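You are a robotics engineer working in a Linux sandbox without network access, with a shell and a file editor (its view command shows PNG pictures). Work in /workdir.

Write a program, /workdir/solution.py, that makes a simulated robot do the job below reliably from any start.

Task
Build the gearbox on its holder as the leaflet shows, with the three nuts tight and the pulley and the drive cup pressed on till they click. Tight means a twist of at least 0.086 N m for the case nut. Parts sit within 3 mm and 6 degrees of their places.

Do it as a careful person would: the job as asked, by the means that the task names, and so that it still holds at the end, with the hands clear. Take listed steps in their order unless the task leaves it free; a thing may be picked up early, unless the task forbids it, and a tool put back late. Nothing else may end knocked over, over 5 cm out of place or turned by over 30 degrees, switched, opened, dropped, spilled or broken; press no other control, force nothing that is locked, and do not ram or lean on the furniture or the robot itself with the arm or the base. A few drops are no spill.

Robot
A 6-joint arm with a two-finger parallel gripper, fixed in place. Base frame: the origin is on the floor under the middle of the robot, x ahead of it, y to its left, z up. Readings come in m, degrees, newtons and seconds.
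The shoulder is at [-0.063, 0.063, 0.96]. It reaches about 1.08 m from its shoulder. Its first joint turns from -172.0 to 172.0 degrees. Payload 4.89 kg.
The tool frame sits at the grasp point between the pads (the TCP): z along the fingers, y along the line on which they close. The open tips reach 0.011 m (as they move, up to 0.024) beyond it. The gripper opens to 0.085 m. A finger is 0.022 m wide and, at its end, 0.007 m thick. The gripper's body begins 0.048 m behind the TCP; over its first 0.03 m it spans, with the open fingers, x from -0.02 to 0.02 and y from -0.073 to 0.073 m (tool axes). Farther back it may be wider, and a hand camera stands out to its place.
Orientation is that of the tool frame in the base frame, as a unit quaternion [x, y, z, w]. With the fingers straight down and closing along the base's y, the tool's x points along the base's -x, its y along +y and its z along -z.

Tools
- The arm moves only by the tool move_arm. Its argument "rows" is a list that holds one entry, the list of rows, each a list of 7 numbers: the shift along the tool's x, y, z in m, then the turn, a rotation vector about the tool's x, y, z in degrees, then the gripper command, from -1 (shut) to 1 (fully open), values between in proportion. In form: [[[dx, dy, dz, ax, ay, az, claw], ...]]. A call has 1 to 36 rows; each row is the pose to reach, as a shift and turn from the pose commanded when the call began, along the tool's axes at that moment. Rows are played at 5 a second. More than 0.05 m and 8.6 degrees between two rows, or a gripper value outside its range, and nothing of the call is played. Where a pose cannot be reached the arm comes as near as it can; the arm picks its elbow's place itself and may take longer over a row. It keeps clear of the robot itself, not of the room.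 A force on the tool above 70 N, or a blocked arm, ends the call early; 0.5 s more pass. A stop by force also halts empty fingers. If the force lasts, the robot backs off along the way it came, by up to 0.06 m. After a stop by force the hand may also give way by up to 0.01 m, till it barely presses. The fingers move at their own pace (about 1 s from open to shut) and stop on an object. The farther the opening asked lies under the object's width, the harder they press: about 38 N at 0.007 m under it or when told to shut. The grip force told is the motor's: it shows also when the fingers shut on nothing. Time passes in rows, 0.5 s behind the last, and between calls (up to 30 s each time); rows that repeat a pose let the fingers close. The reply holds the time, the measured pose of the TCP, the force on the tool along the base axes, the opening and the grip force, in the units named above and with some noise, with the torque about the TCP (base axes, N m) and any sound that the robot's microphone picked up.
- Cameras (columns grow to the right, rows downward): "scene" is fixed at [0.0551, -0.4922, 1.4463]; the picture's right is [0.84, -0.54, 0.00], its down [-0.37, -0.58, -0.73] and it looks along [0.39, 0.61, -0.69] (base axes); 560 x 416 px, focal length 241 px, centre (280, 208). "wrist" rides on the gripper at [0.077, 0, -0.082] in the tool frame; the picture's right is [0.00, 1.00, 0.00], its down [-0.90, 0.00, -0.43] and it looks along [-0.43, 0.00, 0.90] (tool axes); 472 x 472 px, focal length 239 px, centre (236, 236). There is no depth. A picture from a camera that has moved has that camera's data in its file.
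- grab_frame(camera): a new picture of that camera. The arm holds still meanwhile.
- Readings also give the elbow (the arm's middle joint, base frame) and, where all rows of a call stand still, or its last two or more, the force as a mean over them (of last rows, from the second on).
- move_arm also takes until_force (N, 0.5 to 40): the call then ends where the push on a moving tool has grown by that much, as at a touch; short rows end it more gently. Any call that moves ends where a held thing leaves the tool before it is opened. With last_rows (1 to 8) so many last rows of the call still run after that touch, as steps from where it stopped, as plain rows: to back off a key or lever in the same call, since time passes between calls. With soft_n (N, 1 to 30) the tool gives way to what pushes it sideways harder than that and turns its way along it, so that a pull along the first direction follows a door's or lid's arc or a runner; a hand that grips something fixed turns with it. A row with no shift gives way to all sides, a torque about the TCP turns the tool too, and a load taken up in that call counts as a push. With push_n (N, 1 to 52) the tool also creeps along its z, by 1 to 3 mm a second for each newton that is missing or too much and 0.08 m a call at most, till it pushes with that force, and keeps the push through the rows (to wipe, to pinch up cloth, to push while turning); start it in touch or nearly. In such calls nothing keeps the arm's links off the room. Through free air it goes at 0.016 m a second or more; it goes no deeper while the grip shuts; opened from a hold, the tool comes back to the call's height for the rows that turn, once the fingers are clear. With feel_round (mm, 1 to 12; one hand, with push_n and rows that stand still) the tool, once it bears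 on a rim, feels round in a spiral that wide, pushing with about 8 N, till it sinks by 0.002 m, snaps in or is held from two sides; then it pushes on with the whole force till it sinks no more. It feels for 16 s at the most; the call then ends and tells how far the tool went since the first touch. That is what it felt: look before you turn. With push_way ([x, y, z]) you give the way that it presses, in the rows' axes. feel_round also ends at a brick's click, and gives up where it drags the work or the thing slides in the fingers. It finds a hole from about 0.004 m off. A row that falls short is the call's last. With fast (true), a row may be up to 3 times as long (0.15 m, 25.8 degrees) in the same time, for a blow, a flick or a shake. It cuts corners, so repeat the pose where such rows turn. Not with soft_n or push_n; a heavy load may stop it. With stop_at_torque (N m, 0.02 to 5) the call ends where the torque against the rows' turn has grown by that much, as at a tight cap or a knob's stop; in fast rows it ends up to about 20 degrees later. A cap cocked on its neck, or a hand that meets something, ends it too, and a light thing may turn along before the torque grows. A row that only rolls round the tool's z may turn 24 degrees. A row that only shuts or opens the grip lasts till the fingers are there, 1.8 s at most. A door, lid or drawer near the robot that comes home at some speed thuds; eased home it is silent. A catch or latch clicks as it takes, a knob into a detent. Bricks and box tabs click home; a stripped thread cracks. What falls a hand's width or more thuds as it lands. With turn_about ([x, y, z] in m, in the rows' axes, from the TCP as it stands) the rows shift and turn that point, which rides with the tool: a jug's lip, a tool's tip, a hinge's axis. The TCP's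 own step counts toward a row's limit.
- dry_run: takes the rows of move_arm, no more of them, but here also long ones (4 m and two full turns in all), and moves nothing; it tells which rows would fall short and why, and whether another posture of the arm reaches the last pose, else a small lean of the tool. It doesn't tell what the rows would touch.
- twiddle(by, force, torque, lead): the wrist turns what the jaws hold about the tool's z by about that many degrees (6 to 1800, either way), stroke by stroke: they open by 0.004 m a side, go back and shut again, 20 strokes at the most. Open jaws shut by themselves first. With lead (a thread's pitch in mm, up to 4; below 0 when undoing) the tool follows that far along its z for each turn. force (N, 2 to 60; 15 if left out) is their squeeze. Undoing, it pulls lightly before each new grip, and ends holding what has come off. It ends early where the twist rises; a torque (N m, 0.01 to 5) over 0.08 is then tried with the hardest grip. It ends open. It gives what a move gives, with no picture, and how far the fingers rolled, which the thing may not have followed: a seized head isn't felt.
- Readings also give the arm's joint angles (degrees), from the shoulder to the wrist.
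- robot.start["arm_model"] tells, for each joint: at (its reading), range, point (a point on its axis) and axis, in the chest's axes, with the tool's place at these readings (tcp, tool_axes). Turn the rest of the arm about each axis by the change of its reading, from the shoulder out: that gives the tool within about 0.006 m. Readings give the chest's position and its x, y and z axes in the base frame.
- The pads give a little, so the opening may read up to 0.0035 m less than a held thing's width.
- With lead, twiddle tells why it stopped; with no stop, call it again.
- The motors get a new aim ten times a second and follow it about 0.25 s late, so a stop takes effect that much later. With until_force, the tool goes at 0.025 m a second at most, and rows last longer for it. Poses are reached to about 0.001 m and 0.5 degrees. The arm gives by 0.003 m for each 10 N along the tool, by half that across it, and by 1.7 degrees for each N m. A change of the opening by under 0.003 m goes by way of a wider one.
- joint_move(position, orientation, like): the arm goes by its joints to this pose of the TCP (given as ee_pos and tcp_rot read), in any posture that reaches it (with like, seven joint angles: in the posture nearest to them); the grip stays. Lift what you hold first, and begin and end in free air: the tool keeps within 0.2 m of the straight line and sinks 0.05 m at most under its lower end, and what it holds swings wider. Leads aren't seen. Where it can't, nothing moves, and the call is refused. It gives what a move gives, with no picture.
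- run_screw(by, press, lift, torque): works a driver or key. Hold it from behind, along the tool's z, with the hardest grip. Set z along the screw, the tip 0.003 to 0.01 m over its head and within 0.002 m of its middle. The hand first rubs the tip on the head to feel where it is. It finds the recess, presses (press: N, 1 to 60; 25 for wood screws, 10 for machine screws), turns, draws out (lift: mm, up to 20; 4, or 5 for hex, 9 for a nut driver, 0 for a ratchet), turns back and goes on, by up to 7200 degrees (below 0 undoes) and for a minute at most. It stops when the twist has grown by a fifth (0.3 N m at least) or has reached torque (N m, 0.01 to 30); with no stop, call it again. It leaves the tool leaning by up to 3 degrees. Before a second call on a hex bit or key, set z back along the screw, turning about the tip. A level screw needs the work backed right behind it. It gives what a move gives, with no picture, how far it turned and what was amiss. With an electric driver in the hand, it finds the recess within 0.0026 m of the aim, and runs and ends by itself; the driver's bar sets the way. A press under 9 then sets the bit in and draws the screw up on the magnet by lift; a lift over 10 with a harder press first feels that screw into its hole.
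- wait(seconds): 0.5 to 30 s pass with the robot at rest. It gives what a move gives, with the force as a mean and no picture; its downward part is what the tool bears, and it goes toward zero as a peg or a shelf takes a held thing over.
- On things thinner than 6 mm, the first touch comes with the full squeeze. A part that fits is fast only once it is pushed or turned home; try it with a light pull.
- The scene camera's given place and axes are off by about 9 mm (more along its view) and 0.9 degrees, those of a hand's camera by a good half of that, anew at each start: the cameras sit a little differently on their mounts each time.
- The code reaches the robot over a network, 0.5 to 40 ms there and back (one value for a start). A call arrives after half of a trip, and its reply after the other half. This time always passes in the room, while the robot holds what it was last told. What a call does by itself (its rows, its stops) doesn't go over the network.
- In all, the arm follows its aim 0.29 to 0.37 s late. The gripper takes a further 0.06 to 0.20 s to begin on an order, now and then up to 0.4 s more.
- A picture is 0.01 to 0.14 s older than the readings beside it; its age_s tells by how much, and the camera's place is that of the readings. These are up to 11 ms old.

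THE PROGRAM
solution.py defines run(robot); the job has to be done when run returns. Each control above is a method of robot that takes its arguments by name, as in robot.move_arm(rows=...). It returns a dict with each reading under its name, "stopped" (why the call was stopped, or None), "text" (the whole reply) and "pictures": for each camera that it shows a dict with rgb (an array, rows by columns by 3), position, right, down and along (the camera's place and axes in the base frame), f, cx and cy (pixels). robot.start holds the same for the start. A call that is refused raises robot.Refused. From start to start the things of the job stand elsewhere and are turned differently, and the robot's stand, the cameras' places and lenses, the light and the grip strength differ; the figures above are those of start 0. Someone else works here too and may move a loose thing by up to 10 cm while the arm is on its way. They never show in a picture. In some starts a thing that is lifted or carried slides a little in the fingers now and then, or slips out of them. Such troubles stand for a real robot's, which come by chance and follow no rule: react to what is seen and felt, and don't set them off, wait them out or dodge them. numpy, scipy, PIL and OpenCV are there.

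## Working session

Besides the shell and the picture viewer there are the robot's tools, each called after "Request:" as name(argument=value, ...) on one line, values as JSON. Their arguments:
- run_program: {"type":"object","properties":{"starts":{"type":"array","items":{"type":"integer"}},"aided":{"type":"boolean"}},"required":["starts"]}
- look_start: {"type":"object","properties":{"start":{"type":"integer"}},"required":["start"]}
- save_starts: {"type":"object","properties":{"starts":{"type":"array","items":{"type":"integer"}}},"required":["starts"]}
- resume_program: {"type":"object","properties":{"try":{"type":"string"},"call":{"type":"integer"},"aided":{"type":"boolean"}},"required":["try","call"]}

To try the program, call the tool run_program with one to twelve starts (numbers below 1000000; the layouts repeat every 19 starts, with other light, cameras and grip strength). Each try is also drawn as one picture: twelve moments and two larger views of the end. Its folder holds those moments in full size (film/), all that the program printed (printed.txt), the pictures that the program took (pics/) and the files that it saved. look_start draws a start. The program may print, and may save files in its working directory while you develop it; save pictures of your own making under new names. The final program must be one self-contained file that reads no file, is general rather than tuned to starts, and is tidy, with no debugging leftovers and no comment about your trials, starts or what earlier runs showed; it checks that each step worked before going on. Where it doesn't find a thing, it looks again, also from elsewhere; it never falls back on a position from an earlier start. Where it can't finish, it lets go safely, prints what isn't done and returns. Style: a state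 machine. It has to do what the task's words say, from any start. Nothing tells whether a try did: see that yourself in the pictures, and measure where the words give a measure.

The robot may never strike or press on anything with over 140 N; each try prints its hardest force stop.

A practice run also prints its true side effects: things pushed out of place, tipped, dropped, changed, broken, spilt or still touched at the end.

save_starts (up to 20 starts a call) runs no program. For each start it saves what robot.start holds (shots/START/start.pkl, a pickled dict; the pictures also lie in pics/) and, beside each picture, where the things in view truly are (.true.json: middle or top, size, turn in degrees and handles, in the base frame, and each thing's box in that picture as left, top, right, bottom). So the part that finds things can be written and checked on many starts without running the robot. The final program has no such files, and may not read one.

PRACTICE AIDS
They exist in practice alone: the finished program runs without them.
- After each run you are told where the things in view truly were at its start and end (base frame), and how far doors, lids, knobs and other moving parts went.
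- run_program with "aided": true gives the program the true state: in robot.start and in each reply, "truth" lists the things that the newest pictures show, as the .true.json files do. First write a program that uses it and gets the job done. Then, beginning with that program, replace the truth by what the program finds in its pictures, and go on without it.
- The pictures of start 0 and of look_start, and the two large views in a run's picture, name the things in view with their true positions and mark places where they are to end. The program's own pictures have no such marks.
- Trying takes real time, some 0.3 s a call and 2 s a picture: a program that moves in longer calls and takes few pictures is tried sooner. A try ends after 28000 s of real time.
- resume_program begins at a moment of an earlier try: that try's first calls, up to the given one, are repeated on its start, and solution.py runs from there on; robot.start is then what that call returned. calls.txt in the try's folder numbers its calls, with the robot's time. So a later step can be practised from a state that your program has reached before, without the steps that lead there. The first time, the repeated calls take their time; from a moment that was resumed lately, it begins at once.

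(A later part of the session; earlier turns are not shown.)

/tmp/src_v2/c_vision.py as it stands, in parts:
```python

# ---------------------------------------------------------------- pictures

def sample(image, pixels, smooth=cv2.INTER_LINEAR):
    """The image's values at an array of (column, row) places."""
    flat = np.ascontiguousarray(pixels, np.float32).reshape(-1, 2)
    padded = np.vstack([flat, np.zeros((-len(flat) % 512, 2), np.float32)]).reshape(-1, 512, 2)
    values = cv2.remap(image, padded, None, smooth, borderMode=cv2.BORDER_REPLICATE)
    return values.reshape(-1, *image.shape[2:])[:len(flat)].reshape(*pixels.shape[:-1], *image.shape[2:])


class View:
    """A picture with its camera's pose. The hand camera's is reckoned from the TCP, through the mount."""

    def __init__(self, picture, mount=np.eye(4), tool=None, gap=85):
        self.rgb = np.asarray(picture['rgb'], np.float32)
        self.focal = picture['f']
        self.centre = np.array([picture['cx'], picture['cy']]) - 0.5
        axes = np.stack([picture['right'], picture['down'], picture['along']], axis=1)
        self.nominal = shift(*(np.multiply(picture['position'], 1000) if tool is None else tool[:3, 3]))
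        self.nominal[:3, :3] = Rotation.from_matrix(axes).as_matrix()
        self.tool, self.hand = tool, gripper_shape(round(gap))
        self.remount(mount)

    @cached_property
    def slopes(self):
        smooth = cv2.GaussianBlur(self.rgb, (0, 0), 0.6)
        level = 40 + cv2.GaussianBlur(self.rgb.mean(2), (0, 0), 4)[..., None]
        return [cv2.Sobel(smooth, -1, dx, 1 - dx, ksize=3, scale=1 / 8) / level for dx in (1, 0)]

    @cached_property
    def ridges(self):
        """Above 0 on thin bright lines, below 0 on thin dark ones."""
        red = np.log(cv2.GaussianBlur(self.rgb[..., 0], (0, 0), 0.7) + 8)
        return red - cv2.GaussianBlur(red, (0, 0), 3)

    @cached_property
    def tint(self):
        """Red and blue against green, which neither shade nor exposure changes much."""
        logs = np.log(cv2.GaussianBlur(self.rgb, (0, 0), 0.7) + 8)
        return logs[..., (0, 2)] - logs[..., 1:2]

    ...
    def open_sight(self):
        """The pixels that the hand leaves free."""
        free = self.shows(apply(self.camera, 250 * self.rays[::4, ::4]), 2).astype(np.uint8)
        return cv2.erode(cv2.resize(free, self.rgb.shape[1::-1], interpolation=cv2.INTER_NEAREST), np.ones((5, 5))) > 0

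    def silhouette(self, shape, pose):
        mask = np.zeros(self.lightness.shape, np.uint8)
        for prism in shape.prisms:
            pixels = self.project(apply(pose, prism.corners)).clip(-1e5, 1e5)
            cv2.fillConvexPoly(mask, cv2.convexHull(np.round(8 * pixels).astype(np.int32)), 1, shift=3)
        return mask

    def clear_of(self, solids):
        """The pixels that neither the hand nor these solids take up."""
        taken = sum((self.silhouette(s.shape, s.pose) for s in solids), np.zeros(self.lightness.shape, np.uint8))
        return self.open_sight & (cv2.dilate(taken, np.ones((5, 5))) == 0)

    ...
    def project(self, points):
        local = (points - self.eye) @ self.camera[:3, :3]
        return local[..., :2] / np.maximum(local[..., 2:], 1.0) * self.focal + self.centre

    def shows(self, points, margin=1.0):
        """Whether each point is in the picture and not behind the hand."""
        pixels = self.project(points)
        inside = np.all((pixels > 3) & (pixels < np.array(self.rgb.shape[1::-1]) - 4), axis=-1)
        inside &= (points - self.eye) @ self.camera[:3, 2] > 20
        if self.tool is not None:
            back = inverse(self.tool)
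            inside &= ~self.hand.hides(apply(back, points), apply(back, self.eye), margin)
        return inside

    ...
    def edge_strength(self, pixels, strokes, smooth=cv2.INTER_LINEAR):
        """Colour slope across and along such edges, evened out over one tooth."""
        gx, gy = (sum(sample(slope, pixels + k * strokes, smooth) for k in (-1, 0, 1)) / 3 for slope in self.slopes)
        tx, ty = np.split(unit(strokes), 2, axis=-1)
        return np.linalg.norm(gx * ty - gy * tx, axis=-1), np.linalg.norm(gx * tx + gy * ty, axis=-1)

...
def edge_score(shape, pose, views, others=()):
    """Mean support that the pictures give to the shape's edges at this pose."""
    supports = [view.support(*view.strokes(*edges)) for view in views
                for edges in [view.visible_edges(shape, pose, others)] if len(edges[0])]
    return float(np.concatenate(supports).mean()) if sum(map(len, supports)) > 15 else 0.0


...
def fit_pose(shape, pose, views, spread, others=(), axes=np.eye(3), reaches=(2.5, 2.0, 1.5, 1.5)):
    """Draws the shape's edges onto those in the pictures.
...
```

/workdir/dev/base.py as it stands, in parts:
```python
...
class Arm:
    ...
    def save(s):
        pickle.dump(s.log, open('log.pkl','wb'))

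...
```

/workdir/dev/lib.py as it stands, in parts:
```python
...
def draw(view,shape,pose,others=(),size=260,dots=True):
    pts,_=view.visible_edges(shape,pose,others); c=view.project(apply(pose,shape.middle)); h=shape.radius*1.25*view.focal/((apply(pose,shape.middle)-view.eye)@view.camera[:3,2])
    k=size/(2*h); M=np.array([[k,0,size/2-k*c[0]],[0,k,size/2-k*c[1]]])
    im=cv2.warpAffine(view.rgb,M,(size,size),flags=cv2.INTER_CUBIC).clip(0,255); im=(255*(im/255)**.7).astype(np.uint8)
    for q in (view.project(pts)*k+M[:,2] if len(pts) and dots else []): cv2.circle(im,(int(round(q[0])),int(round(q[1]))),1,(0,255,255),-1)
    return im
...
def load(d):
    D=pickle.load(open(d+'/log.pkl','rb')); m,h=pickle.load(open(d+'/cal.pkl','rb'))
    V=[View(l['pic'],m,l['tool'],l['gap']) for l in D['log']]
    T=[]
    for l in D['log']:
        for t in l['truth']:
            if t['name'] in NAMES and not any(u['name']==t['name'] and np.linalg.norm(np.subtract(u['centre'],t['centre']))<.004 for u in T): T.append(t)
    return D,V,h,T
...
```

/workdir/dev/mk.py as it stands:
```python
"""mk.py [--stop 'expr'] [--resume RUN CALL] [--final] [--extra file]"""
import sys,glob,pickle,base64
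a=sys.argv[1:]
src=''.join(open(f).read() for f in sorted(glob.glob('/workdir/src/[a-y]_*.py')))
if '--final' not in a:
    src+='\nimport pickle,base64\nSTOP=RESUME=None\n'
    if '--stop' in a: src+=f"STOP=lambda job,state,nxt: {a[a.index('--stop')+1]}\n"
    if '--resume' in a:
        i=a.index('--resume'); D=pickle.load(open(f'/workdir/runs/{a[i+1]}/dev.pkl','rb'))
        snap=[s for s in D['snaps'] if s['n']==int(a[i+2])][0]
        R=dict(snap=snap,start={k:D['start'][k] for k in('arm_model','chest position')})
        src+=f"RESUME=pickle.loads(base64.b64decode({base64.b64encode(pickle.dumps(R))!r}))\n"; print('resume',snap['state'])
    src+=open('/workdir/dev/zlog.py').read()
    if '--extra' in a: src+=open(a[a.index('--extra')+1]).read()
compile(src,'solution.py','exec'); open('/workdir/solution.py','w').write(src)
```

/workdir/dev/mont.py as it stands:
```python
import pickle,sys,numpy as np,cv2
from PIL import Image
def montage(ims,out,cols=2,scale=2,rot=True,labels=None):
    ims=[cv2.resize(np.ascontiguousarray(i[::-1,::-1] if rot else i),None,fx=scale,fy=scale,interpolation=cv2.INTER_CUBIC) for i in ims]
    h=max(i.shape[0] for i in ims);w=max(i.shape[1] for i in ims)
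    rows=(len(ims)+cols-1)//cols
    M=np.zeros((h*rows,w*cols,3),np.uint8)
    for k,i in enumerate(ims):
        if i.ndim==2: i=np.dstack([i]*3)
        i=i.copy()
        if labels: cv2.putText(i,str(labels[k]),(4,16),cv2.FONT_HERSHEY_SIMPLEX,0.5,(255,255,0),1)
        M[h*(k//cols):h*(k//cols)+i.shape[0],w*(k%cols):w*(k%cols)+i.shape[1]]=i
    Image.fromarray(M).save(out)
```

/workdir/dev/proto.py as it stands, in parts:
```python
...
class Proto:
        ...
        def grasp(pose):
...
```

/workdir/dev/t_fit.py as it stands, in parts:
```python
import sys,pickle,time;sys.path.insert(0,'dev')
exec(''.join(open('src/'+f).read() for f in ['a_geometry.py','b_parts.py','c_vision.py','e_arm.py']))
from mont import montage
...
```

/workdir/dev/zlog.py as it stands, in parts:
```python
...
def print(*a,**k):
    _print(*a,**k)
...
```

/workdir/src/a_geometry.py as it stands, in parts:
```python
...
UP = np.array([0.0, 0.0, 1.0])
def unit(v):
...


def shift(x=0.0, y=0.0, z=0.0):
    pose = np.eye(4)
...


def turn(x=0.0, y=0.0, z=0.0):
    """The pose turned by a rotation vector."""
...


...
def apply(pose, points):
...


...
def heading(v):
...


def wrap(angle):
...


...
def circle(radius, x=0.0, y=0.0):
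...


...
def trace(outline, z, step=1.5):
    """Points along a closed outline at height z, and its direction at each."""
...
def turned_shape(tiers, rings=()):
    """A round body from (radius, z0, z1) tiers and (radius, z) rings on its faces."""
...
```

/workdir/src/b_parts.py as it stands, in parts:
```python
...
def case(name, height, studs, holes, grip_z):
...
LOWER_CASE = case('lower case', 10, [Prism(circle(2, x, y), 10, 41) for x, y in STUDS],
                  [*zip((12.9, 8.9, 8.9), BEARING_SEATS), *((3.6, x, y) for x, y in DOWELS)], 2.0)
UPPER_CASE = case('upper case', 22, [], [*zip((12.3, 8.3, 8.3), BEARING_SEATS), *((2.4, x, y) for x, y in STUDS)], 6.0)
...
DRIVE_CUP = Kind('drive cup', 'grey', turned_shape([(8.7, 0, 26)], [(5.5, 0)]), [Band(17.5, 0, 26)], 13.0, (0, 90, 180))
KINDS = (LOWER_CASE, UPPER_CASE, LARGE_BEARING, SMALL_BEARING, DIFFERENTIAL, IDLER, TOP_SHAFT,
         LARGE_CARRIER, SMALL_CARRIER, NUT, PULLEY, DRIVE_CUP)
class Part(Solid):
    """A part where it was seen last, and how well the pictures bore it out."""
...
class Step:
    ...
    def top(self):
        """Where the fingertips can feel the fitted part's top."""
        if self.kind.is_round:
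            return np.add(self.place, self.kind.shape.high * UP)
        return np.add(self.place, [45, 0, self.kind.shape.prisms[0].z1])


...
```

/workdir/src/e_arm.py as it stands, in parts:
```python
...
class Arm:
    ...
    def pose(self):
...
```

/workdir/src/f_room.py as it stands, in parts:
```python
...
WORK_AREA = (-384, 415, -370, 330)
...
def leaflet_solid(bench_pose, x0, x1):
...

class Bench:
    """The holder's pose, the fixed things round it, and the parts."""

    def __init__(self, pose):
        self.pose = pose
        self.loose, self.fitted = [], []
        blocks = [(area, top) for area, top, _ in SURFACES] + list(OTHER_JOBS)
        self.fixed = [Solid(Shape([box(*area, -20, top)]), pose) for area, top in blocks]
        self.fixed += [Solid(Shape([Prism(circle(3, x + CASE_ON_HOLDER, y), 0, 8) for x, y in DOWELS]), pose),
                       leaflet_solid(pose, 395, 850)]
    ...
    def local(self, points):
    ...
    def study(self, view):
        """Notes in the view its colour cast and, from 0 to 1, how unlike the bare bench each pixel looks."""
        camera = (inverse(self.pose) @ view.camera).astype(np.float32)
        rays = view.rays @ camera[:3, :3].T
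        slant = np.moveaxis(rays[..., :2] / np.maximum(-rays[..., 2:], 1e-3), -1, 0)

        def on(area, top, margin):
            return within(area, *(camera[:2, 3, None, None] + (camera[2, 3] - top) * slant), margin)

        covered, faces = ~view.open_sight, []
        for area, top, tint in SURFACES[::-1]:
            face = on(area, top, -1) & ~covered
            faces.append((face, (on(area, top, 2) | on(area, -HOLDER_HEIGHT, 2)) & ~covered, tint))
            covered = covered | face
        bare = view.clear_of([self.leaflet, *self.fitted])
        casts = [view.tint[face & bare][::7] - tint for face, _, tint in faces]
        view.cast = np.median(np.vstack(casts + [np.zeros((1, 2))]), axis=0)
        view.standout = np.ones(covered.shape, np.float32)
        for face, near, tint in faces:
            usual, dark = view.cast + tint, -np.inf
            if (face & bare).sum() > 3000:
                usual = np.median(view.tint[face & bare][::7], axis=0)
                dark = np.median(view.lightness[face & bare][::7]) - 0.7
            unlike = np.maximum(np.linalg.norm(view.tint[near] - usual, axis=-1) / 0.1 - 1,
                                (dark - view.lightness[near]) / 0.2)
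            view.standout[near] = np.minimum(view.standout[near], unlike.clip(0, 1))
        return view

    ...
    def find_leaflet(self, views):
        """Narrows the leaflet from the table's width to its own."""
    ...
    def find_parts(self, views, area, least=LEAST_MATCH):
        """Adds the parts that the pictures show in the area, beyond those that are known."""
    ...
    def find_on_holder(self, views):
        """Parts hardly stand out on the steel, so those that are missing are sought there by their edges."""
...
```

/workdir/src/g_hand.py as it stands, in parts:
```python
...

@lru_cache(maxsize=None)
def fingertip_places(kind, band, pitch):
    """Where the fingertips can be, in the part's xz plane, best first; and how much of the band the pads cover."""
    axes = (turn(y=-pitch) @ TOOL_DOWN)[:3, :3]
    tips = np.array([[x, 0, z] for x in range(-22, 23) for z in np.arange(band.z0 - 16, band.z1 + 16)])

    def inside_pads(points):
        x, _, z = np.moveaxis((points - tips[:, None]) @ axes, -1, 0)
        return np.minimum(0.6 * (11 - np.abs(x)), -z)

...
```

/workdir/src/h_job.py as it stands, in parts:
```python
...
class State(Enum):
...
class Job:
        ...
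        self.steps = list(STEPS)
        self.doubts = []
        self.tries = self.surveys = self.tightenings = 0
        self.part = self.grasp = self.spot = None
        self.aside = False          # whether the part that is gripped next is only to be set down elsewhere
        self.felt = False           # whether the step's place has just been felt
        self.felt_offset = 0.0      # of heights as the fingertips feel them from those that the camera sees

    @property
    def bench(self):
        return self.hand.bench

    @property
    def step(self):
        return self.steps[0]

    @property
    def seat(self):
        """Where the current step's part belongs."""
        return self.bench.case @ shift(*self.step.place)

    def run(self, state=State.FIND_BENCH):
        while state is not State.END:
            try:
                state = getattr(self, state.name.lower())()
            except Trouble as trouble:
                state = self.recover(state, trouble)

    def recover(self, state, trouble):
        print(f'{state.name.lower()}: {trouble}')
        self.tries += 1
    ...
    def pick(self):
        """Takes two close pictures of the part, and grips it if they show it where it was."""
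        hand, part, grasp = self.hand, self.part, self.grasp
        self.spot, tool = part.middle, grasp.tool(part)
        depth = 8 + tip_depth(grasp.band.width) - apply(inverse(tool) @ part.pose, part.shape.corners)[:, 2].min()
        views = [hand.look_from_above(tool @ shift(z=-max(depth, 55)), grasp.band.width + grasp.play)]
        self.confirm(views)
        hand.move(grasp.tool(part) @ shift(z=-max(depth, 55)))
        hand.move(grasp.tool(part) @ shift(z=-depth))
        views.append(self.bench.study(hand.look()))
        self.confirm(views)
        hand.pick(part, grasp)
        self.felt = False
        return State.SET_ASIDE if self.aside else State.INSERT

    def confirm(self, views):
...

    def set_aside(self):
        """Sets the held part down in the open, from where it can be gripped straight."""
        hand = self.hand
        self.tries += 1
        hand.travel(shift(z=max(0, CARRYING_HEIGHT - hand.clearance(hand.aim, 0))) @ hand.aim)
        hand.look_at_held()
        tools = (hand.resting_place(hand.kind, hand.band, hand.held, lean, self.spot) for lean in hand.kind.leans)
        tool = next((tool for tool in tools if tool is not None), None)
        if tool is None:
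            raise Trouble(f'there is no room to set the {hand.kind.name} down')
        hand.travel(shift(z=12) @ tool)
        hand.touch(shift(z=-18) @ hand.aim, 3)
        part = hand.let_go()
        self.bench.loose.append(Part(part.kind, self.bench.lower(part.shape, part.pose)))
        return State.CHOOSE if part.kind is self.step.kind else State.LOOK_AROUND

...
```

```bash
cd /workdir; uptime; uname -a; ls runs/019_start38/pics | wc -l; cat > dev/load2.py <<'EOF'
exec(open('/workdir/dev/lib.py').read())
from PIL import Image
import resource
BYNAME={k.name:k for k in KINDS}
def rss(): return resource.getrusage(resource.RUSAGE_SELF).ru_maxrss/1024
class Run:
    def __init__(s,name):
        s.dir=f'/workdir/runs/{name}'; s.D=pickle.load(open(s.dir+'/dev.pkl','rb')); s.snaps=s.D['snaps']; s.pics=s.D['pics']
        s.mount=s.snaps[-1]['mount']; s.files=sorted(glob.glob(s.dir+'/pics/*_wrist.png'))
    def view(s,p):
        f=f"{s.dir}/pics/{p['n']:03d}_wrist.png"
        return View(dict(p['pic'],rgb=np.array(Image.open(f).convert('RGB'))),s.mount,p['tool'],p['gap'])
    def views(s,a,b): return [s.view(p) for p in s.pics if a<p['n']<=b]
    def bench(s,n):
        sn=[x for x in s.snaps if x['n']<=n][-1]; mk=lambda p:Part(BYNAME[p[0]],p[1],p[2])
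        b=Bench(sn['bench']['pose']); b.loose=[mk(p) for p in sn['bench']['loose']]; b.fitted=[mk(p) for p in sn['bench']['fitted']]; b.leaflet=leaflet_solid(b.pose,*sn['bench']['leaflet'])
        return b
EOF
cat > dev/t_mem.py <<'EOF'
exec(open('/workdir/dev/load2.py').read())
print('import',rss())
R=Run(sys.argv[1]); print([p['n'] for p in R.pics[:30]],[f.split('/')[-1] for f in R.files[:12]])
b=Bench(R.snaps[1]['bench']['pose'])
pic=json.load(open(R.dir+'/pics/000_scene.json')); print(pic.keys())
t=time.time()
V=R.views(R.snaps[1]['n'],R.snaps[2]['n']); print(len(V),rss())
for v in V: b.study(v)
print('study',rss(),time.time()-t)
b.find_leaflet(V); b.find_parts(V,WORK_AREA); print('parts',rss(),time.time()-t,len(b.loose)); b.find_on_holder(V); print('holder',rss(),time.time()-t)
EOF
python dev/t_mem.py 019_start38
```

```text
 21:34:05 up  4:50,  0 users,  load average: 0.02, 0.20, 2.46
Linux vm 6.18.44-fc-v4215 #1 SMP PREEMPT_DYNAMIC @0 x86_64 GNU/Linux
306
import 87.1875
[2, 4, 6, 8, 10, 12, 14, 16, 18, 20, 22, 24, 26, 28, 30, 32, 34, 36, 38, 40, 42, 44, 46, 48, 50, 52, 54, 56, 58, 61] ['000_wrist.png', '003_wrist.png', '005_wrist.png', '008_wrist.png', '010_wrist.png', '013_wrist.png', '015_wrist.png', '018_wrist.png', '020_wrist.png', '023_wrist.png', '025_wrist.png', '028_wrist.png']
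dict_keys(['position', 'right', 'down', 'along', 'f', 'cx', 'cy', 'age_s'])Traceback (most recent call last):
  File "/workdir/dev/t_mem.py", line 7, in <module>
    V=R.views(R.snaps[1]['n'],R.snaps[2]['n']); print(len(V),rss())
  File "<string>", line 13, in views
  File "<string>", line 12, in view
    fp = builtins.open(filename, "rb")
FileNotFoundError: [Errno 2] No such file or directory: '/workdir/runs/019_start38/pics/022_wrist.png'
```

```bash
cd /workdir; grep -n "DROP\|PRINT" runs/019_start47/dev.txt | cut -c1-170; awk '/DROP drive cup/{f=1} f' runs/019_start47/dev.txt | grep -v CHOOSE | sed -e "s/stopped in row \([0-9]*\): the force on the tool changed.*as far along as the tool got/TOUCH r\1/" | cut -c1-210 | head -50
```

```text
94:    DROP differential gear work=False row 8/14 at [-90.7  -0.1  72.5]
95:PRINT insert: the differential gear slipped out of the fingers
98:PRINT check: the differential gear does not sit in its place
153:    DROP large carrier work=False row 5/12 at [  0.8 -92.   60.7]
154:PRINT insert: the large carrier slipped out of the fingers
157:PRINT check: the large carrier does not sit in its place
178:    DROP case nut work=False row 10/16 at [93.2 75.9 59.3]
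179:PRINT insert: the case nut slipped out of the fingers
182:PRINT check: the case nut does not sit in its place
215:    DROP drive cup work=True row 10/13 at [ -2.8 -29.7  74.6]
216:PRINT insert: the drive cup slipped out of the fingers
219:PRINT check: the drive cup does not sit in its place
244:PRINT insert: the drive cup does not go in
260:PRINT insert: the drive cup does not go in
276:PRINT insert: the drive cup does not go in
292:PRINT insert: the drive cup does not go in
297:PRINT DEVFAIL drive cup at 0, 0 mm
304:    DROP belt pulley work=False row 0/13 at [ 90.5 117.1  33.1]
305:PRINT insert: the belt pulley slipped out of the fingers
323:PRINT The gearbox is built.
    DROP drive cup work=True row 10/13 at [ -2.8 -29.7  74.6]
PRINT insert: the drive cup slipped out of the fingers
#618 t=1272 CHECK drive cup at 0, 0 mm tries 1
    felt -3.7
PRINT check: the drive cup does not sit in its place
#620 t=1277 LOOK_AROUND drive cup at 0, 0 mm tries 2
    cpu 12
    4 loose: case nut [127.  82.  -0.] lean 90/0 like 0.99 e 149.9; drive cup [ 61. -67.   1.] lean 90/90 like 1.08 e 1.0 missing []
    TRUE [(array([ 61., -67.,   1.]), 90)]
#638 t=1314 PICK drive cup at 0, 0 mm tries 2 [drive cup [ 61.4 -67.4   0.9] lean 90 w17.5 p-45 c9.8 play 14 aside True]
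    refit moved [ 0.9 -0.1 -0.5] like 1.08 lean 88.3 err [-0.  -0.4 -0.7] tilt 90
    refit moved [-0.5 -0.2  0.6] like 1.00 lean 88.8 err [-0.5 -0.6 -0.2] tilt 90
    gripped w 17.6
#649 t=1350 SET_ASIDE drive cup at 0, 0 mm tries 2
    held [-7.6 -0.1 33.4] axis [ 70.6  -0.  -70.8] w 17.6 err [-0.2  0.  -0. ] tilt 90
    #653 {'until_force': 3} tcp [144.6 -71.9  21.6] F [-0.1 -0.3  0.7] Tz -0.01 w 17.6 TOUCH r10 
#656 t=1368 PICK drive cup at 0, 0 mm tries 3 [drive cup [100.4 -75.3   5. ] lean 0 w17.5 p0 c0.0 play 14 aside False]
    refit moved [ 2.1 -0.8 -0. ] like 1.04 lean 0.0 err [ 2.2 -0.1 -0.1] tilt 180
    refit moved [-0.2  0.3 -0. ] like 0.99 lean 0.0 err [ 2.   0.2 -0.1] tilt 180
    gripped w 17.7
#672 t=1396 INSERT drive cup at 0, 0 mm tries 3
    held [-0.2 -0.1 36.7] axis [   0.4    0.  -100. ] w 17.7 err [-1.6  0.3  0.4] tilt 180
    #684 {'until_force': 5} tcp [ 0.2  0.2 88.5] F [0.1 0.1 0.8] Tz 0.02 w 17.7 TOUCH r7 
    #685 {'push_n': 10, 'feel_round': 2.5} tcp [ 1.1  1.2 88.2] F [0.9 0.6 8.1] Tz -0.03 w 17.7 None 
    held [-0.  -0.1 36.7] axis [   0.3    0.  -100. ] w 17.7 err [-1.7 -0.4  0.3] tilt 180
    #697 {'until_force': 5} tcp [-0.4  0.8 88.3] F [0.7 0.1 0.9] Tz 0.0 w 17.7 TOUCH r7 
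    #698 {'push_n': 10, 'feel_round': 2.5} tcp [-2.9  2.3 88.1] F [-0.9  0.7  9.9] Tz 0.04 w 17.7 None 
PRINT insert: the drive cup does not go in
#699 t=1468 SET_ASIDE drive cup at 0, 0 mm tries 4
    held [-0.2 -0.1 36.7] axis [   0.3    0.  -100. ] w 17.7 err [-1.5  0.3 -0.3] tilt 179
    #703 {'until_force': 3} tcp [124.7 -78.5  28.8] F [ 0.1  0.1 -0.8] Tz 0.01 w 17.7 TOUCH r10 
#706 t=1484 PICK drive cup at 0, 0 mm tries 5 [drive cup [ 98.5 -78.5   5. ] lean 0 w17.5 p0 c0.0 play 14 aside False]
    refit moved [-1.6  0.2 -0. ] like 1.06 lean 0.1 err [ 0.4 -0.2 -0.1] tilt 180
    refit moved [-0.1 -0.1 -0. ] like 1.10 lean 0.1 err [ 0.3 -0.3 -0.1] tilt 180
    gripped w 17.4
#720 t=1507 INSERT drive cup at 0, 0 mm tries 5
    held [ 0.4 -0.1 36.8] axis [  -0.1    0.  -100. ] w 17.4 err [ 0.1 -0.4 -0.1] tilt 180
    #726 {'until_force': 5} tcp [-0.4 -0.  88.6] F [-0.8 -1.3 -0.6] Tz -0.02 w 17.4 TOUCH r6 
    #727 {'push_n': 10, 'feel_round': 2.5} tcp [-0.3  2.6 88.3] F [-1.3  0.6  7.8] Tz 0.0 w 17.4 None 
    held [ 0.3 -0.1 36.9] axis [  -0.    0. -100.] w 17.4 err [-0.5 -0.5  0.4] tilt 180
    #739 {'until_force': 5} tcp [-0.5 -0.1 88.6] F [0.3 0.4 0.5] Tz 0.0 w 17.4 TOUCH r6 
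    #740 {'push_n': 10, 'feel_round': 2.5} tcp [ 1.1  0.3 88.1] F [1.3 1.8 6.7] Tz -0.02 w 17.4 None 
PRINT insert: the drive cup does not go in
#741 t=1572 SET_ASIDE drive cup at 0, 0 mm tries 6
    held [ 0.3 -0.2 36.9] axis [   0.     0.1 -100. ] w 17.4 err [ 0.  -0.6 -0. ] tilt 180
    #745 {'until_force': 3} tcp [127.7 -74.2  28.6] F [0.1 0.8 0.5] Tz 0.01 w 17.4 TOUCH r11 
#748 t=1588 PICK drive cup at 0, 0 mm tries 7 [drive cup [101.6 -74.5   5. ] lean 0 w17.5 p0 c0.0 play 14 aside False]
    refit moved [ 1.5 -0.  -0. ] like 1.05 lean 0.2 err [ 1.4 -0.5 -0.1] tilt 180
    refit moved [-1.5 -0.  -0. ] like 1.09 lean 0.2 err [-0.1 -0.6 -0.1] tilt 180
    gripped w 17.3
```

```bash
cd /workdir; sed -i "s|f=f\"{s.dir}/pics/{p\['n'\]:03d}_wrist.png\"|f=s.files[p['k']+1]|; s|s.files=sorted(glob.glob(s.dir+'/pics/\*_wrist.png'))|s.files=sorted(glob.glob(s.dir+'/pics/*_wrist.png'),key=lambda f:int(f.split('/')[-1].split('_')[0])); assert len(s.files)==len(s.pics)+1,(len(s.files),len(s.pics))|" dev/load2.py; python dev/t_mem.py 019_start38
```

```text
import 87.03515625
[2, 4, 6, 8, 10, 12, 14, 16, 18, 20, 22, 24, 26, 28, 30, 32, 34, 36, 38, 40, 42, 44, 46, 48, 50, 52, 54, 56, 58, 61] ['000_wrist.png', '003_wrist.png', '005_wrist.png', '008_wrist.png', '010_wrist.png', '013_wrist.png', '015_wrist.png', '018_wrist.png', '020_wrist.png', '023_wrist.png', '025_wrist.png', '028_wrist.png']
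dict_keys(['position', 'right', 'down', 'along', 'f', 'cx', 'cy', 'age_s'])
20 144.44921875
study 294.21875 2.2379379272460938
parts 421.8203125 41.23646569252014 16
holder 421.8203125 41.23659634590149
```

```bash
cd /workdir; cat dev/mont.py; cat > /tmp/cup.py <<'EOF'
exec(open('/workdir/dev/load2.py').read())
ims=[];labs=[]
for name in ['019_start47','019_start38','019_start45']:
    R=Run(name); c=0
    for p in R.pics:
        for t in p['truth'] or []:
            if t['name']=='drive cup':
                v=None; m=np.multiply(t['centre'],1000); d=np.linalg.norm(np.multiply(p['pic']['position'],1000)-m)
                if d<150 and p['state'] in('pick','insert','set_aside'):
                    v=R.view(p)
                    if v.shows(m[None]+13*UP)[0] and c<12:
                        c+=1; ims.append(draw(v,DRIVE_CUP.shape,shift(*m)@shift(z=-13),size=200,dots=False)); labs.append(f"{name[-2:]} {p['state']} n{p['n']} t{t['tilt']} d{d:.0f}")
for im,l in zip(ims,labs): cv2.putText(im,l,(2,12),0,.4,(255,255,0),1)
while len(ims)%7: ims.append(ims[0]*0)
Image.fromarray(np.vstack([np.hstack(ims[i:i+7]) for i in range(0,len(ims),7)])).save('/workdir/pics/cup_ends.png')
EOF
python /tmp/cup.py
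```

```text
import pickle,sys,numpy as np,cv2
from PIL import Image
def montage(ims,out,cols=2,scale=2,rot=True,labels=None):
    ims=[cv2.resize(np.ascontiguousarray(i[::-1,::-1] if rot else i),None,fx=scale,fy=scale,interpolation=cv2.INTER_CUBIC) for i in ims]
    h=max(i.shape[0] for i in ims);w=max(i.shape[1] for i in ims)
    rows=(len(ims)+cols-1)//cols
    M=np.zeros((h*rows,w*cols,3),np.uint8)
    for k,i in enumerate(ims):
        if i.ndim==2: i=np.dstack([i]*3)
        i=i.copy()
        if labels: cv2.putText(i,str(labels[k]),(4,16),cv2.FONT_HERSHEY_SIMPLEX,0.5,(255,255,0),1)
        M[h*(k//cols):h*(k//cols)+i.shape[0],w*(k%cols):w*(k%cols)+i.shape[1]]=i
    Image.fromarray(M).save(out)
```

View /workdir/pics/cup_ends.png

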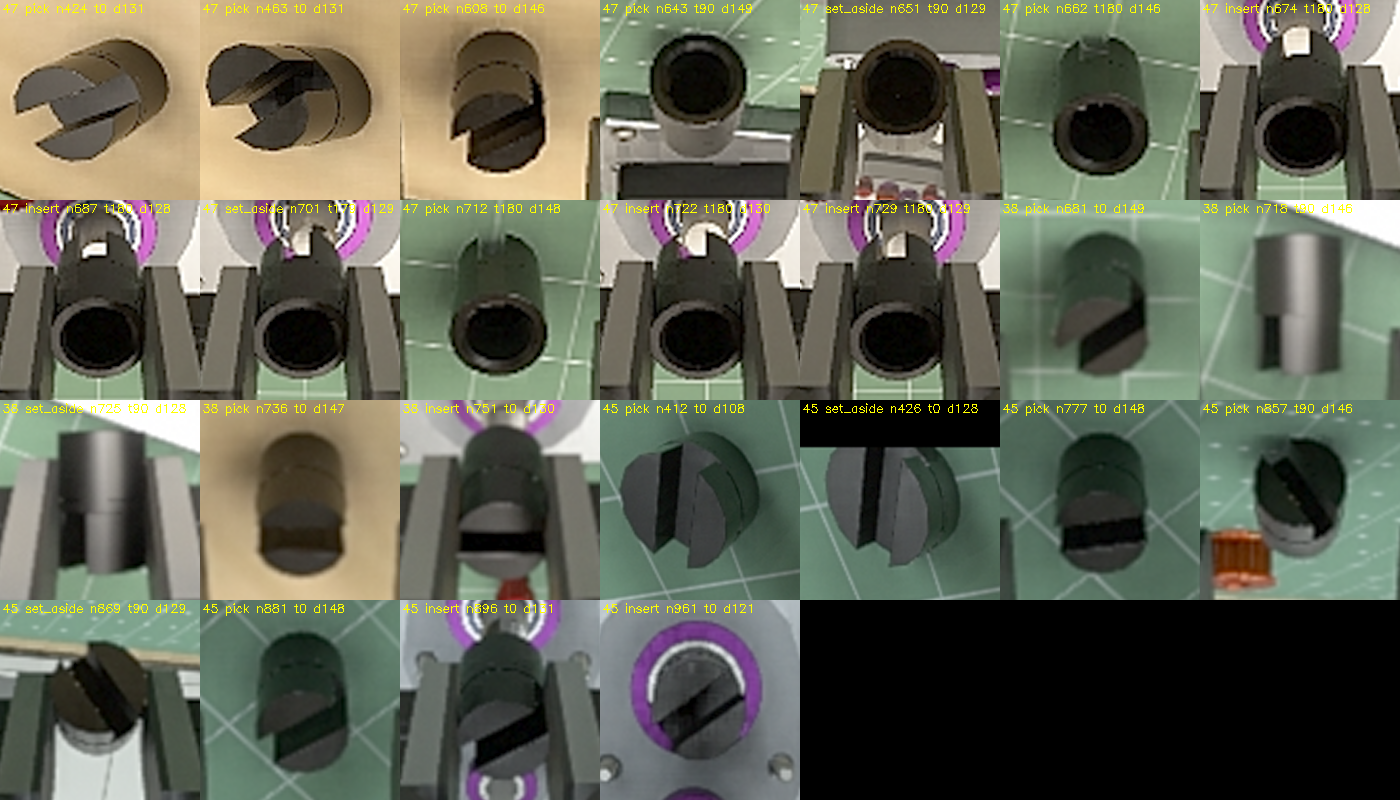

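```bash
cd /workdir; cat > /tmp/v40.py <<'EOF'
exec(open('/workdir/dev/load2.py').read())
R=Run('019_start40'); b=R.bench(96)
V=R.views(96,115)
for p in R.pics:
    if 96<p['n']<=115:
        for t in p['truth']:
            if t['name']=='lower gear case': print(p['n'],b.local(np.multiply(t['centre'],1000)),t['tilt'],wrap(t['yaw']-heading(b.pose[:3,0])))
montage([v.rgb.astype(np.uint8) for v in V[-4:]],'/workdir/pics/v40.png',cols=4,scale=1,rot=False)
EOF
python /tmp/v40.py
cat > /tmp/cup2.py <<'EOF'
exec(open('/workdir/dev/load2.py').read())
import os
def bore(view,pose,z):
    ang=trace(circle(1),0,.2)[0]
    a,b=(sample(view.lightness,view.project(apply(pose,r*unit(ang)+z*UP))) for r in (7.5,4.8))
    return np.median(a-b)
for d in sorted(glob.glob('/workdir/runs/01[789]_*')):
    if not os.path.exists(d+'/dev.pkl'): continue
    try: R=Run(d.split('/')[-1])
    except Exception as e: print(d,'skip',str(e)[:50]); continue
    out=[]
    for p in R.pics:
        for t in p['truth'] or []:
            if t['name']=='drive cup' and p['state']=='pick' and (t['tilt']<3 or t['tilt']>177):
                m=np.multiply(t['centre'],1000); dd=np.linalg.norm(np.multiply(p['pic']['position'],1000)-m)
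                sn=[x for x in R.snaps if x['n']<p['n']][-1]
                if sn['part'][0]=='drive cup':
                    v=R.view(p); pose=fit_pose(turned_shape([(8.7,0,26)]),shift(*m)@shift(z=-13),[v],[3,3,.01,.01,.01,.01])
                    out.append(f"t{t['tilt']} d{dd:.0f} {bore(v,pose,26):.2f}")
    print(d[-11:],out)
EOF
python /tmp/cup2.py; grep -h "held.*tilt 1[78]" runs/019_start38/dev.txt runs/019_start45/dev.txt | head; for s in 38 45 47; do awk '/INSERT/{l=$0} /held/{h=$0} /(CHECK|PRESS|TIGHTEN)/{ if (l!="" && h ~ /tilt 1[0-9][0-9]/) print l, h; l=""}' runs/019_start$s/dev.txt; done
```

```text
99 [-18.87 -71.17  12.02] 99 -7.874057724280362
101 [-18.87 -71.17  12.02] 99 -7.874057724280362
103 [-18.87 -71.17  12.02] 99 -7.874057724280362
105 [-18.87 -71.17  12.02] 99 -7.874057724280362
107 [-18.87 -71.17  12.02] 99 -7.874057724280362
109 [-18.87 -71.17  12.02] 99 -7.874057724280362
111 [-18.87 -71.17  12.02] 99 -7.874057724280362
113 [-18.87 -71.17  12.02] 99 -7.874057724280362
115 [-18.87 -71.17  12.02] 99 -7.874057724280362
/017_start0 []
/017_start1 []
017_start11 []
017_start13 []
017_start16 ['t0 d161 0.02', 't0 d148 0.08']
017_start18 ['t0 d161 0.07', 't0 d147 0.02']
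/017_start2 ['t0 d160 0.02', 't0 d147 -0.02']
/017_start3 ['t0 d161 0.01', 't0 d147 0.03']
/017_start4 []
/017_start5 ['t0 d161 -0.04', 't0 d147 0.04']
/017_start7 []
/017_start9 ['t0 d160 -0.00', 't0 d148 0.17']
/018_start1 []
018_start11 ['t0 d161 0.05', 't0 d148 0.13']
018_start13 []
/018_start7 []
019_start38 ['t0 d159 -0.03', 't0 d149 0.06', 't0 d161 -0.03', 't0 d147 0.36']
019_start40 []
019_start45 ['t0 d173 0.04', 't0 d148 0.06', 't0 d161 -0.01', 't0 d148 0.03']
019_start47 ['t0 d161 0.03', 't0 d146 -0.03', 't180 d160 0.20', 't180 d146 0.84', 't180 d162 0.30', 't180 d148 0.79', 't180 d160 0.60', 't180 d146 0.90', 't180 d161 0.58', 't180 d146 0.85']
    held [ 1.5  0.1 16.4] axis [70.8 -0.  70.6] w 20.3 err [-0.4  0.5 -0.7] tilt 172
```

View /workdir/pics/v40.png

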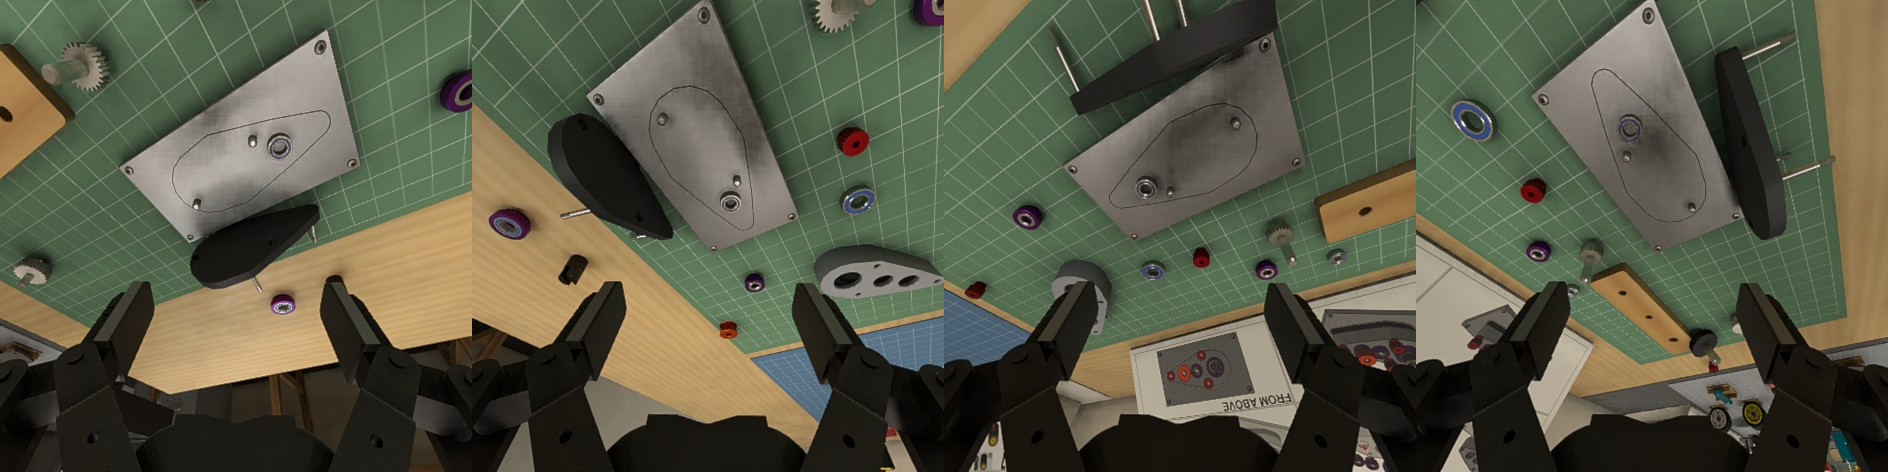

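```bash
cd /workdir; for d in runs/01[2-8]_start*; do [ -f $d/printed.txt ] && grep -H "slip" $d/printed.txt | grep -v "^$" | cut -c1-140; done | head -40; for d in runs/017_start*; do echo $d $(grep -c DROP $d/dev.txt) $(tail -1 $d/dev.txt) $(tail -1 $d/printed.txt | cut -c1-60); done
```

```text
runs/017_start1/printed.txt:insert: the small bearing slipped out of the fingers
runs/017_start18/printed.txt:insert: the large bearing slipped out of the fingers
runs/017_start5/printed.txt:insert: the small carrier slipped out of the fingers
runs/017_start7/printed.txt:insert: the small carrier slipped out of the fingers
runs/017_start0 0 calls 871 time 1757.7 cpu 253.183960877 Not done: belt pulley at 56, 0 mm
runs/017_start1 0 calls 302 time 649.7 cpu 252.235921084 Not done: belt pulley at 56, 0 mm
runs/017_start11 0 calls 817 time 1594.3 cpu 235.556707984 Not done: belt pulley at 56, 0 mm
runs/017_start13 0 calls 471 time 912.6 cpu 614.990365658 Not done: belt pulley at 56, 0 mm
runs/017_start16 0 calls 605 time 1255.2 cpu 147.154903971 The gearbox is built.
runs/017_start18 0 calls 923 time 1799.7 cpu 278.536764133 The gearbox is built.
runs/017_start2 0 calls 937 time 1852.1 cpu 189.50164149 The gearbox is built.
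runs/017_start3 0 calls 670 time 1362.0 cpu 137.493265891 The gearbox is built.
runs/017_start4 0 calls 719 time 1737.3 cpu 1007.530947062 Not done: belt pulley at 56, 0 mm
runs/017_start5 0 calls 823 time 1862.2 cpu 179.528319991 The gearbox is built.
runs/017_start7 0 calls 824 time 1844.5 cpu 231.996479245 Not done: belt pulley at 56, 0 mm
runs/017_start9 0 calls 622 time 1277.8 cpu 164.864315581 The gearbox is built.
```

```bash
cd /workdir; sed -i 's/return np.median(a-b)/return np.percentile(a-b,30)/' /tmp/cup2.py; python /tmp/cup2.py | grep "t0"
cat > /tmp/case.py <<'EOF'
exec(open('/workdir/dev/load2.py').read())
import os
for d in sorted(glob.glob('/workdir/runs/01[79]_*')):
    if not os.path.exists(d+'/dev.pkl'): continue
    R=Run(d.split('/')[-1]); out=[]
    for kind,held in((LOWER_CASE,'small bearing'),(UPPER_CASE,'small carrier')):
        ps=[p for p in R.pics if p['state']=='insert' and p['kind']==held][:1]
        for p in ps:
            b=R.bench(p['n']); v=R.view(p); part=[q for q in b.fitted if q.kind is kind][0]; others=[q for q in b.fitted if q is not part]
            pose=fit_pose(kind.shape,part.pose,[v],[3,3,1,3,3,5],others)
            out.append(f"{kind.name} {edge_score(kind.shape,part.pose,[v],others):.2f} {edge_score(kind.shape,pose,[v],others):.2f} moved {np.abs(apply(pose,kind.shape.corners)-apply(part.pose,kind.shape.corners)).max():.1f}")
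            if kind is LOWER_CASE: out.append(f"(upper absent {edge_score(UPPER_CASE.shape,b.case@shift(z=10),[v],[part]):.2f})")
    print(d[-11:],out)
EOF
python /tmp/case.py
```

```text
/017_start0 []
017_start16 ['t0 d161 -0.03', 't0 d148 0.01']
017_start18 ['t0 d161 -0.03', 't0 d147 -0.02']
/017_start2 ['t0 d160 -0.01', 't0 d147 -0.04']
/017_start3 ['t0 d161 -0.04', 't0 d147 -0.02']
/017_start5 ['t0 d161 -0.11', 't0 d147 -0.05']
/017_start9 ['t0 d160 -0.03', 't0 d148 -0.02']
018_start11 ['t0 d161 -0.01', 't0 d148 0.04']
019_start38 ['t0 d159 -0.06', 't0 d149 -0.04', 't0 d161 -0.04', 't0 d147 0.12']
019_start45 ['t0 d173 -0.00', 't0 d148 0.01', 't0 d161 -0.04', 't0 d148 -0.00']
019_start47 ['t0 d161 -0.02', 't0 d146 -0.12', 't180 d160 0.02', 't180 d146 0.79', 't180 d162 -0.06', 't180 d148 0.77', 't180 d160 -0.26', 't180 d146 0.84', 't180 d161 -0.16', 't180 d146 0.70']
/017_start0 ['lower case 0.46 0.47 moved 1.5', '(upper absent 0.28)', 'upper case 0.45 0.52 moved 1.2']
/017_start1 ['lower case 0.46 0.51 moved 0.9', '(upper absent 0.31)']
017_start11 ['lower case 0.51 0.57 moved 1.0', '(upper absent 0.14)']
017_start13 ['lower case 0.41 0.44 moved 1.2', '(upper absent 0.27)']
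017_start16 ['lower case 0.47 0.48 moved 0.8', '(upper absent 0.35)', 'upper case 0.54 0.57 moved 2.0']
017_start18 ['lower case 0.51 0.52 moved 0.9', '(upper absent 0.26)', 'upper case 0.52 0.56 moved 1.1']
/017_start2 ['lower case 0.55 0.55 moved 0.2', '(upper absent 0.20)', 'upper case 0.53 0.51 moved 0.7']
/017_start3 ['lower case 0.49 0.54 moved 0.9', '(upper absent 0.31)', 'upper case 0.46 0.53 moved 1.4']
/017_start4 ['lower case 0.52 0.52 moved 1.3', '(upper absent 0.29)', 'upper case 0.37 0.51 moved 1.2']
/017_start5 ['lower case 0.48 0.52 moved 0.7', '(upper absent 0.30)', 'upper case 0.54 0.56 moved 0.6']
/017_start7 ['lower case 0.60 0.61 moved 0.2', '(upper absent 0.15)', 'upper case 0.57 0.60 moved 0.9']
/017_start9 ['lower case 0.46 0.49 moved 0.8', '(upper absent 0.28)', 'upper case 0.50 0.51 moved 0.5']
019_start38 ['lower case 0.47 0.49 moved 1.2', '(upper absent 0.27)', 'upper case 0.45 0.52 moved 1.0']
019_start40 ['lower case 0.16 0.25 moved 3.7', '(upper absent 0.11)']
019_start45 ['lower case 0.53 0.57 moved 0.5', '(upper absent 0.15)', 'upper case 0.44 0.59 moved 1.5']
019_start47 ['lower case 0.48 0.50 moved 1.0', '(upper absent 0.34)', 'upper case 0.59 0.61 moved 0.9']
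```

```bash
cd /workdir; cp -r src /tmp/src_v3; python - <<'EOF'
import re
def sub(f,a,b,n=1):
    s=open('src/'+f).read(); assert s.count(a)>=1,(f,a); 
    if n: assert s.count(a)==n,(f,a,s.count(a))
    open('src/'+f,'w').write(s.replace(a,b))
sub('c_vision.py',"""class View:
""",'''@lru_cache(maxsize=None)
def pixel_rays(size, centre, focal):
    """For each pixel, its ray in the camera's axes."""
    pixels = np.dstack(np.meshgrid(*map(np.arange, size)))
    return np.dstack([(pixels - centre) / focal, np.ones(pixels.shape[:2])]).astype(np.float32)


class View:
''')
sub('c_vision.py',"""        self.rgb = np.asarray(picture['rgb'], np.float32)
        self.focal = picture['f']
        self.centre = np.array([picture['cx'], picture['cy']]) - 0.5
""","""        self.image = np.asarray(picture['rgb'], np.uint8)
        self.size, self.focal = self.image.shape[1::-1], picture['f']
        self.centre = picture['cx'] - 0.5, picture['cy'] - 0.5
""")
sub('c_vision.py',"""    @cached_property
    def slopes(self):
        smooth = cv2.GaussianBlur(self.rgb, (0, 0), 0.6)
        level = 40 + cv2.GaussianBlur(self.rgb.mean(2), (0, 0), 4)[..., None]
        return [cv2.Sobel(smooth, -1, dx, 1 - dx, ksize=3, scale=1 / 8) / level for dx in (1, 0)]
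""",'''    @property
    def rgb(self):
        return self.image.astype(np.float32)

    @property
    def rays(self):
        return pixel_rays(self.size, self.centre, self.focal)

    @cached_property
    def slopes(self):
        """Colour slopes to the right and downward, against the brightness round about, in SLOPE_UNITs."""
        smooth = cv2.GaussianBlur(self.rgb, (0, 0), 0.6)
        level = SLOPE_UNIT * (40 + cv2.GaussianBlur(self.rgb.mean(2), (0, 0), 4)[..., None])
        return [(cv2.Sobel(smooth, -1, dx, 1 - dx, ksize=3, scale=1 / 8) / level).astype(np.int16) for dx in (1, 0)]
''')
sub('c_vision.py',"""    @cached_property
    def lightness(self):""","""    @property
    def lightness(self):""")
sub('c_vision.py','''    @cached_property
    def rays(self):
        """For each pixel, its ray in the camera's axes."""
        pixels = np.dstack(np.meshgrid(*map(np.arange, self.rgb.shape[1::-1])))
        return np.dstack([(pixels - self.centre) / self.focal, np.ones(pixels.shape[:2])]).astype(np.float32)

''','')
sub('c_vision.py',"cv2.resize(free, self.rgb.shape[1::-1],","cv2.resize(free, self.size,")
sub('c_vision.py',"np.zeros(self.lightness.shape, np.uint8)","np.zeros(self.size[::-1], np.uint8)",2)
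sub('c_vision.py',"np.array(self.rgb.shape[1::-1]) - 4","np.array(self.size) - 4")
sub('c_vision.py',"""        gx, gy = (sum(sample(slope, pixels + k * strokes, smooth) for k in (-1, 0, 1)) / 3 for slope in self.slopes)
""","""        gx, gy = (SLOPE_UNIT / 3 * sum(sample(slope, pixels + k * strokes, smooth) for k in (-1, 0, 1))
                  for slope in self.slopes)
""")
sub('c_vision.py',"""# ---------------------------------------------------------------- pictures
""","""# ---------------------------------------------------------------- pictures

SLOPE_UNIT = np.float32(1 / 4096)

""")
sub('f_room.py',"""        bare = view.clear_of([self.leaflet, *self.fitted])
""","""        bare, lightness = view.clear_of([self.leaflet, *self.fitted]), view.lightness
""")
sub('f_room.py',"np.median(view.lightness[face & bare][::7])","np.median(lightness[face & bare][::7])")
sub('f_room.py',"""            unlike = np.maximum(np.linalg.norm(view.tint[near] - usual, axis=-1) / 0.1 - 1,
                                (dark - view.lightness[near]) / 0.2)
""","""            unlike = np.maximum(np.linalg.norm(view.tint[near] - usual, axis=-1) / 0.1 - 1, (dark - lightness[near]) / 0.2)
""")
sub('f_room.py',"""class Bench:
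""",'''def shows_bore(view, cup):
    """Whether the upper end of the standing drive cup is its foot, which has a dark bore inside a lighter rim."""
    end, ring = cup.middle + cup.shape.middle, unit(trace(circle(1), 0, 0.2)[0])
    rim, bore = (sample(view.lightness, view.project(end + radius * ring)) for radius in (7.5, 4.8))
    return np.percentile(rim - bore, 30) > 0.35


class Bench:
''')
sub('h_job.py',"""        self.confirm(views)
        hand.pick(part, grasp)
""","""        self.confirm(views)
        stands = min(part.lean, 180 - part.lean) < 5
        if part.kind is DRIVE_CUP and stands and not grasp.pitch and shows_bore(views[-1], part) != (part.lean > 90):
            part.pose = part.pose @ shift(*2 * part.shape.middle) @ turn(x=180)
            self.tries += 1
            return State.CHOOSE
        hand.pick(part, grasp)
""")
sub('b_parts.py',"[45, 0, self.kind","[60, 0, self.kind")
EOF
python dev/t_mem.py 019_start38; python dev/t_find.py 0 3; cat dev/t_plan.py | head -30
```

```text
import 87.37890625
[2, 4, 6, 8, 10, 12, 14, 16, 18, 20, 22, 24, 26, 28, 30, 32, 34, 36, 38, 40, 42, 44, 46, 48, 50, 52, 54, 56, 58, 61] ['000_wrist.png', '003_wrist.png', '005_wrist.png', '008_wrist.png', '010_wrist.png', '013_wrist.png', '015_wrist.png', '018_wrist.png', '020_wrist.png', '023_wrist.png', '025_wrist.png', '028_wrist.png']
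dict_keys(['position', 'right', 'down', 'along', 'f', 'cx', 'cy', 'age_s'])
20 105.0390625
study 185.6640625 1.752058506011963
parts 270.07421875 39.69191336631775 16
holder 270.07421875 39.69203567504883
start0 16 45 45 leaflet -216.0 228.0 median e 0.6 
     top shaft [-19. 118.  15.] lean 0/0 like 0.73 e 0.8 top shaft
start3 16 41 41 leaflet -176.0 260.0 median e 0.7 
     top shaft [-28.  99.  15.] lean 0/0 like 0.72 e 0.6 top shaft
exec(open('/workdir/dev/lib.py').read())
import os
def setup(d):
    D=pickle.load(open(d+'/log.pkl','rb'))
    h,L,lf=pickle.load(open(d+'/found.pkl','rb'))
    class R: start=D['start']
    job=Job(R); b=job.hand.bench=Bench(h); b.leaflet=leaflet_solid(h,*lf); K={k.name:k for k in KINDS}
    b.loose=[Part(K[n],p,l) for n,p,l in L]
    return job,b
def advance(job,b,out):
    """one grip; true if the part was fitted"""
    wanted=sorted((p for p in b.loose if p.kind is job.step.kind),key=lambda p:-p.likeness)[0]
    job.plan_grip(wanted)
    p,g=job.part,job.grasp; b.loose.remove(p); held=squared(inverse(g.tool(p))@p.pose,p.kind,g.band)
    if job.aside:
        tool=next(t for t in (job.hand.resting_place(p.kind,g.band,held,l,p.middle) for l in p.kind.leans) if t is not None)
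        q=Part(p.kind,tool@held,p.likeness); b.loose.append(q)
        out.append(f"aside {p.kind.name} {b.local(p.middle).round()} lean {p.lean:.0f} w{g.band.width} p{g.pitch} tips {g.tips[::2]} c{g.cover or 0:.1f} -> {b.local(q.middle).round()} lean {q.lean:.0f}")
        return False
    if g.play<14: out.append(f'{p.kind.name} play {g.play}')
    b.fitted.append(Part(p.kind,job.seat)); job.steps.pop(0); return True
if __name__=='__main__':
  for d in [SETS[int(i)] for i in sys.argv[1:]] or SETS:
    job,b=setup(d); out=[]; t=time.time(); n=0; N=len(b.loose)
    while job.steps and n<40:
        n+=1
        try: advance(job,b,out)
        except Trouble as e: out.append(f'TROUBLE {e}'); b.loose.remove([p for p in b.loose if p.kind is job.step.kind][0]); job.steps.pop(0)
    print(d.split('_')[-1],N,f'{time.time()-t:.0f}s',*['\n     '+o for o in out],flush=True)
```

```bash
cd /workdir; python dev/t_fake.py 0; python dev/mk.py; (while true; do echo $(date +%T) $(free -m | awk '/Mem/{print $3}'); sleep 20; done > /tmp/mem.log 2>&1 &)
```

```text
Traceback (most recent call last):
  File "/workdir/dev/t_fake.py", line 27, in <module>
    job.surveys=1; t=time.time(); job.run(State.CHOOSE); print(F.n,'calls',F.rows,'rows',round(time.time()-t),'s')
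                                  ~~~~~~~^^^^^^^^^^^^^^
  File "<string>", line 1463, in run
  File "<string>", line 1597, in pick
  File "<string>", line 898, in shows_bore
  File "<string>", line 898, in <genexpr>
AttributeError: 'NoneType' object has no attribute 'lightness'
```

Request:
run_program(starts=[57,58,61,63,64,65,67,68,69,70,71,74], aided=true)

```text
start 57: the simulator could not run this start; take another

start 58: the simulator could not run this start; take another

start 61: the simulator could not run this start; take another

start 63: the simulator could not run this start; take another

start 64: the simulator could not run this start; take another

start 65: the simulator could not run this start; take another

start 67: the simulator could not run this start; take another

start 68: the simulator could not run this start; take another

start 69: the simulator could not run this start; take another

start 70: the simulator could not run this start; take another

start 71: the simulator could not run this start; take another

start 74: the simulator could not run this start; take another
```

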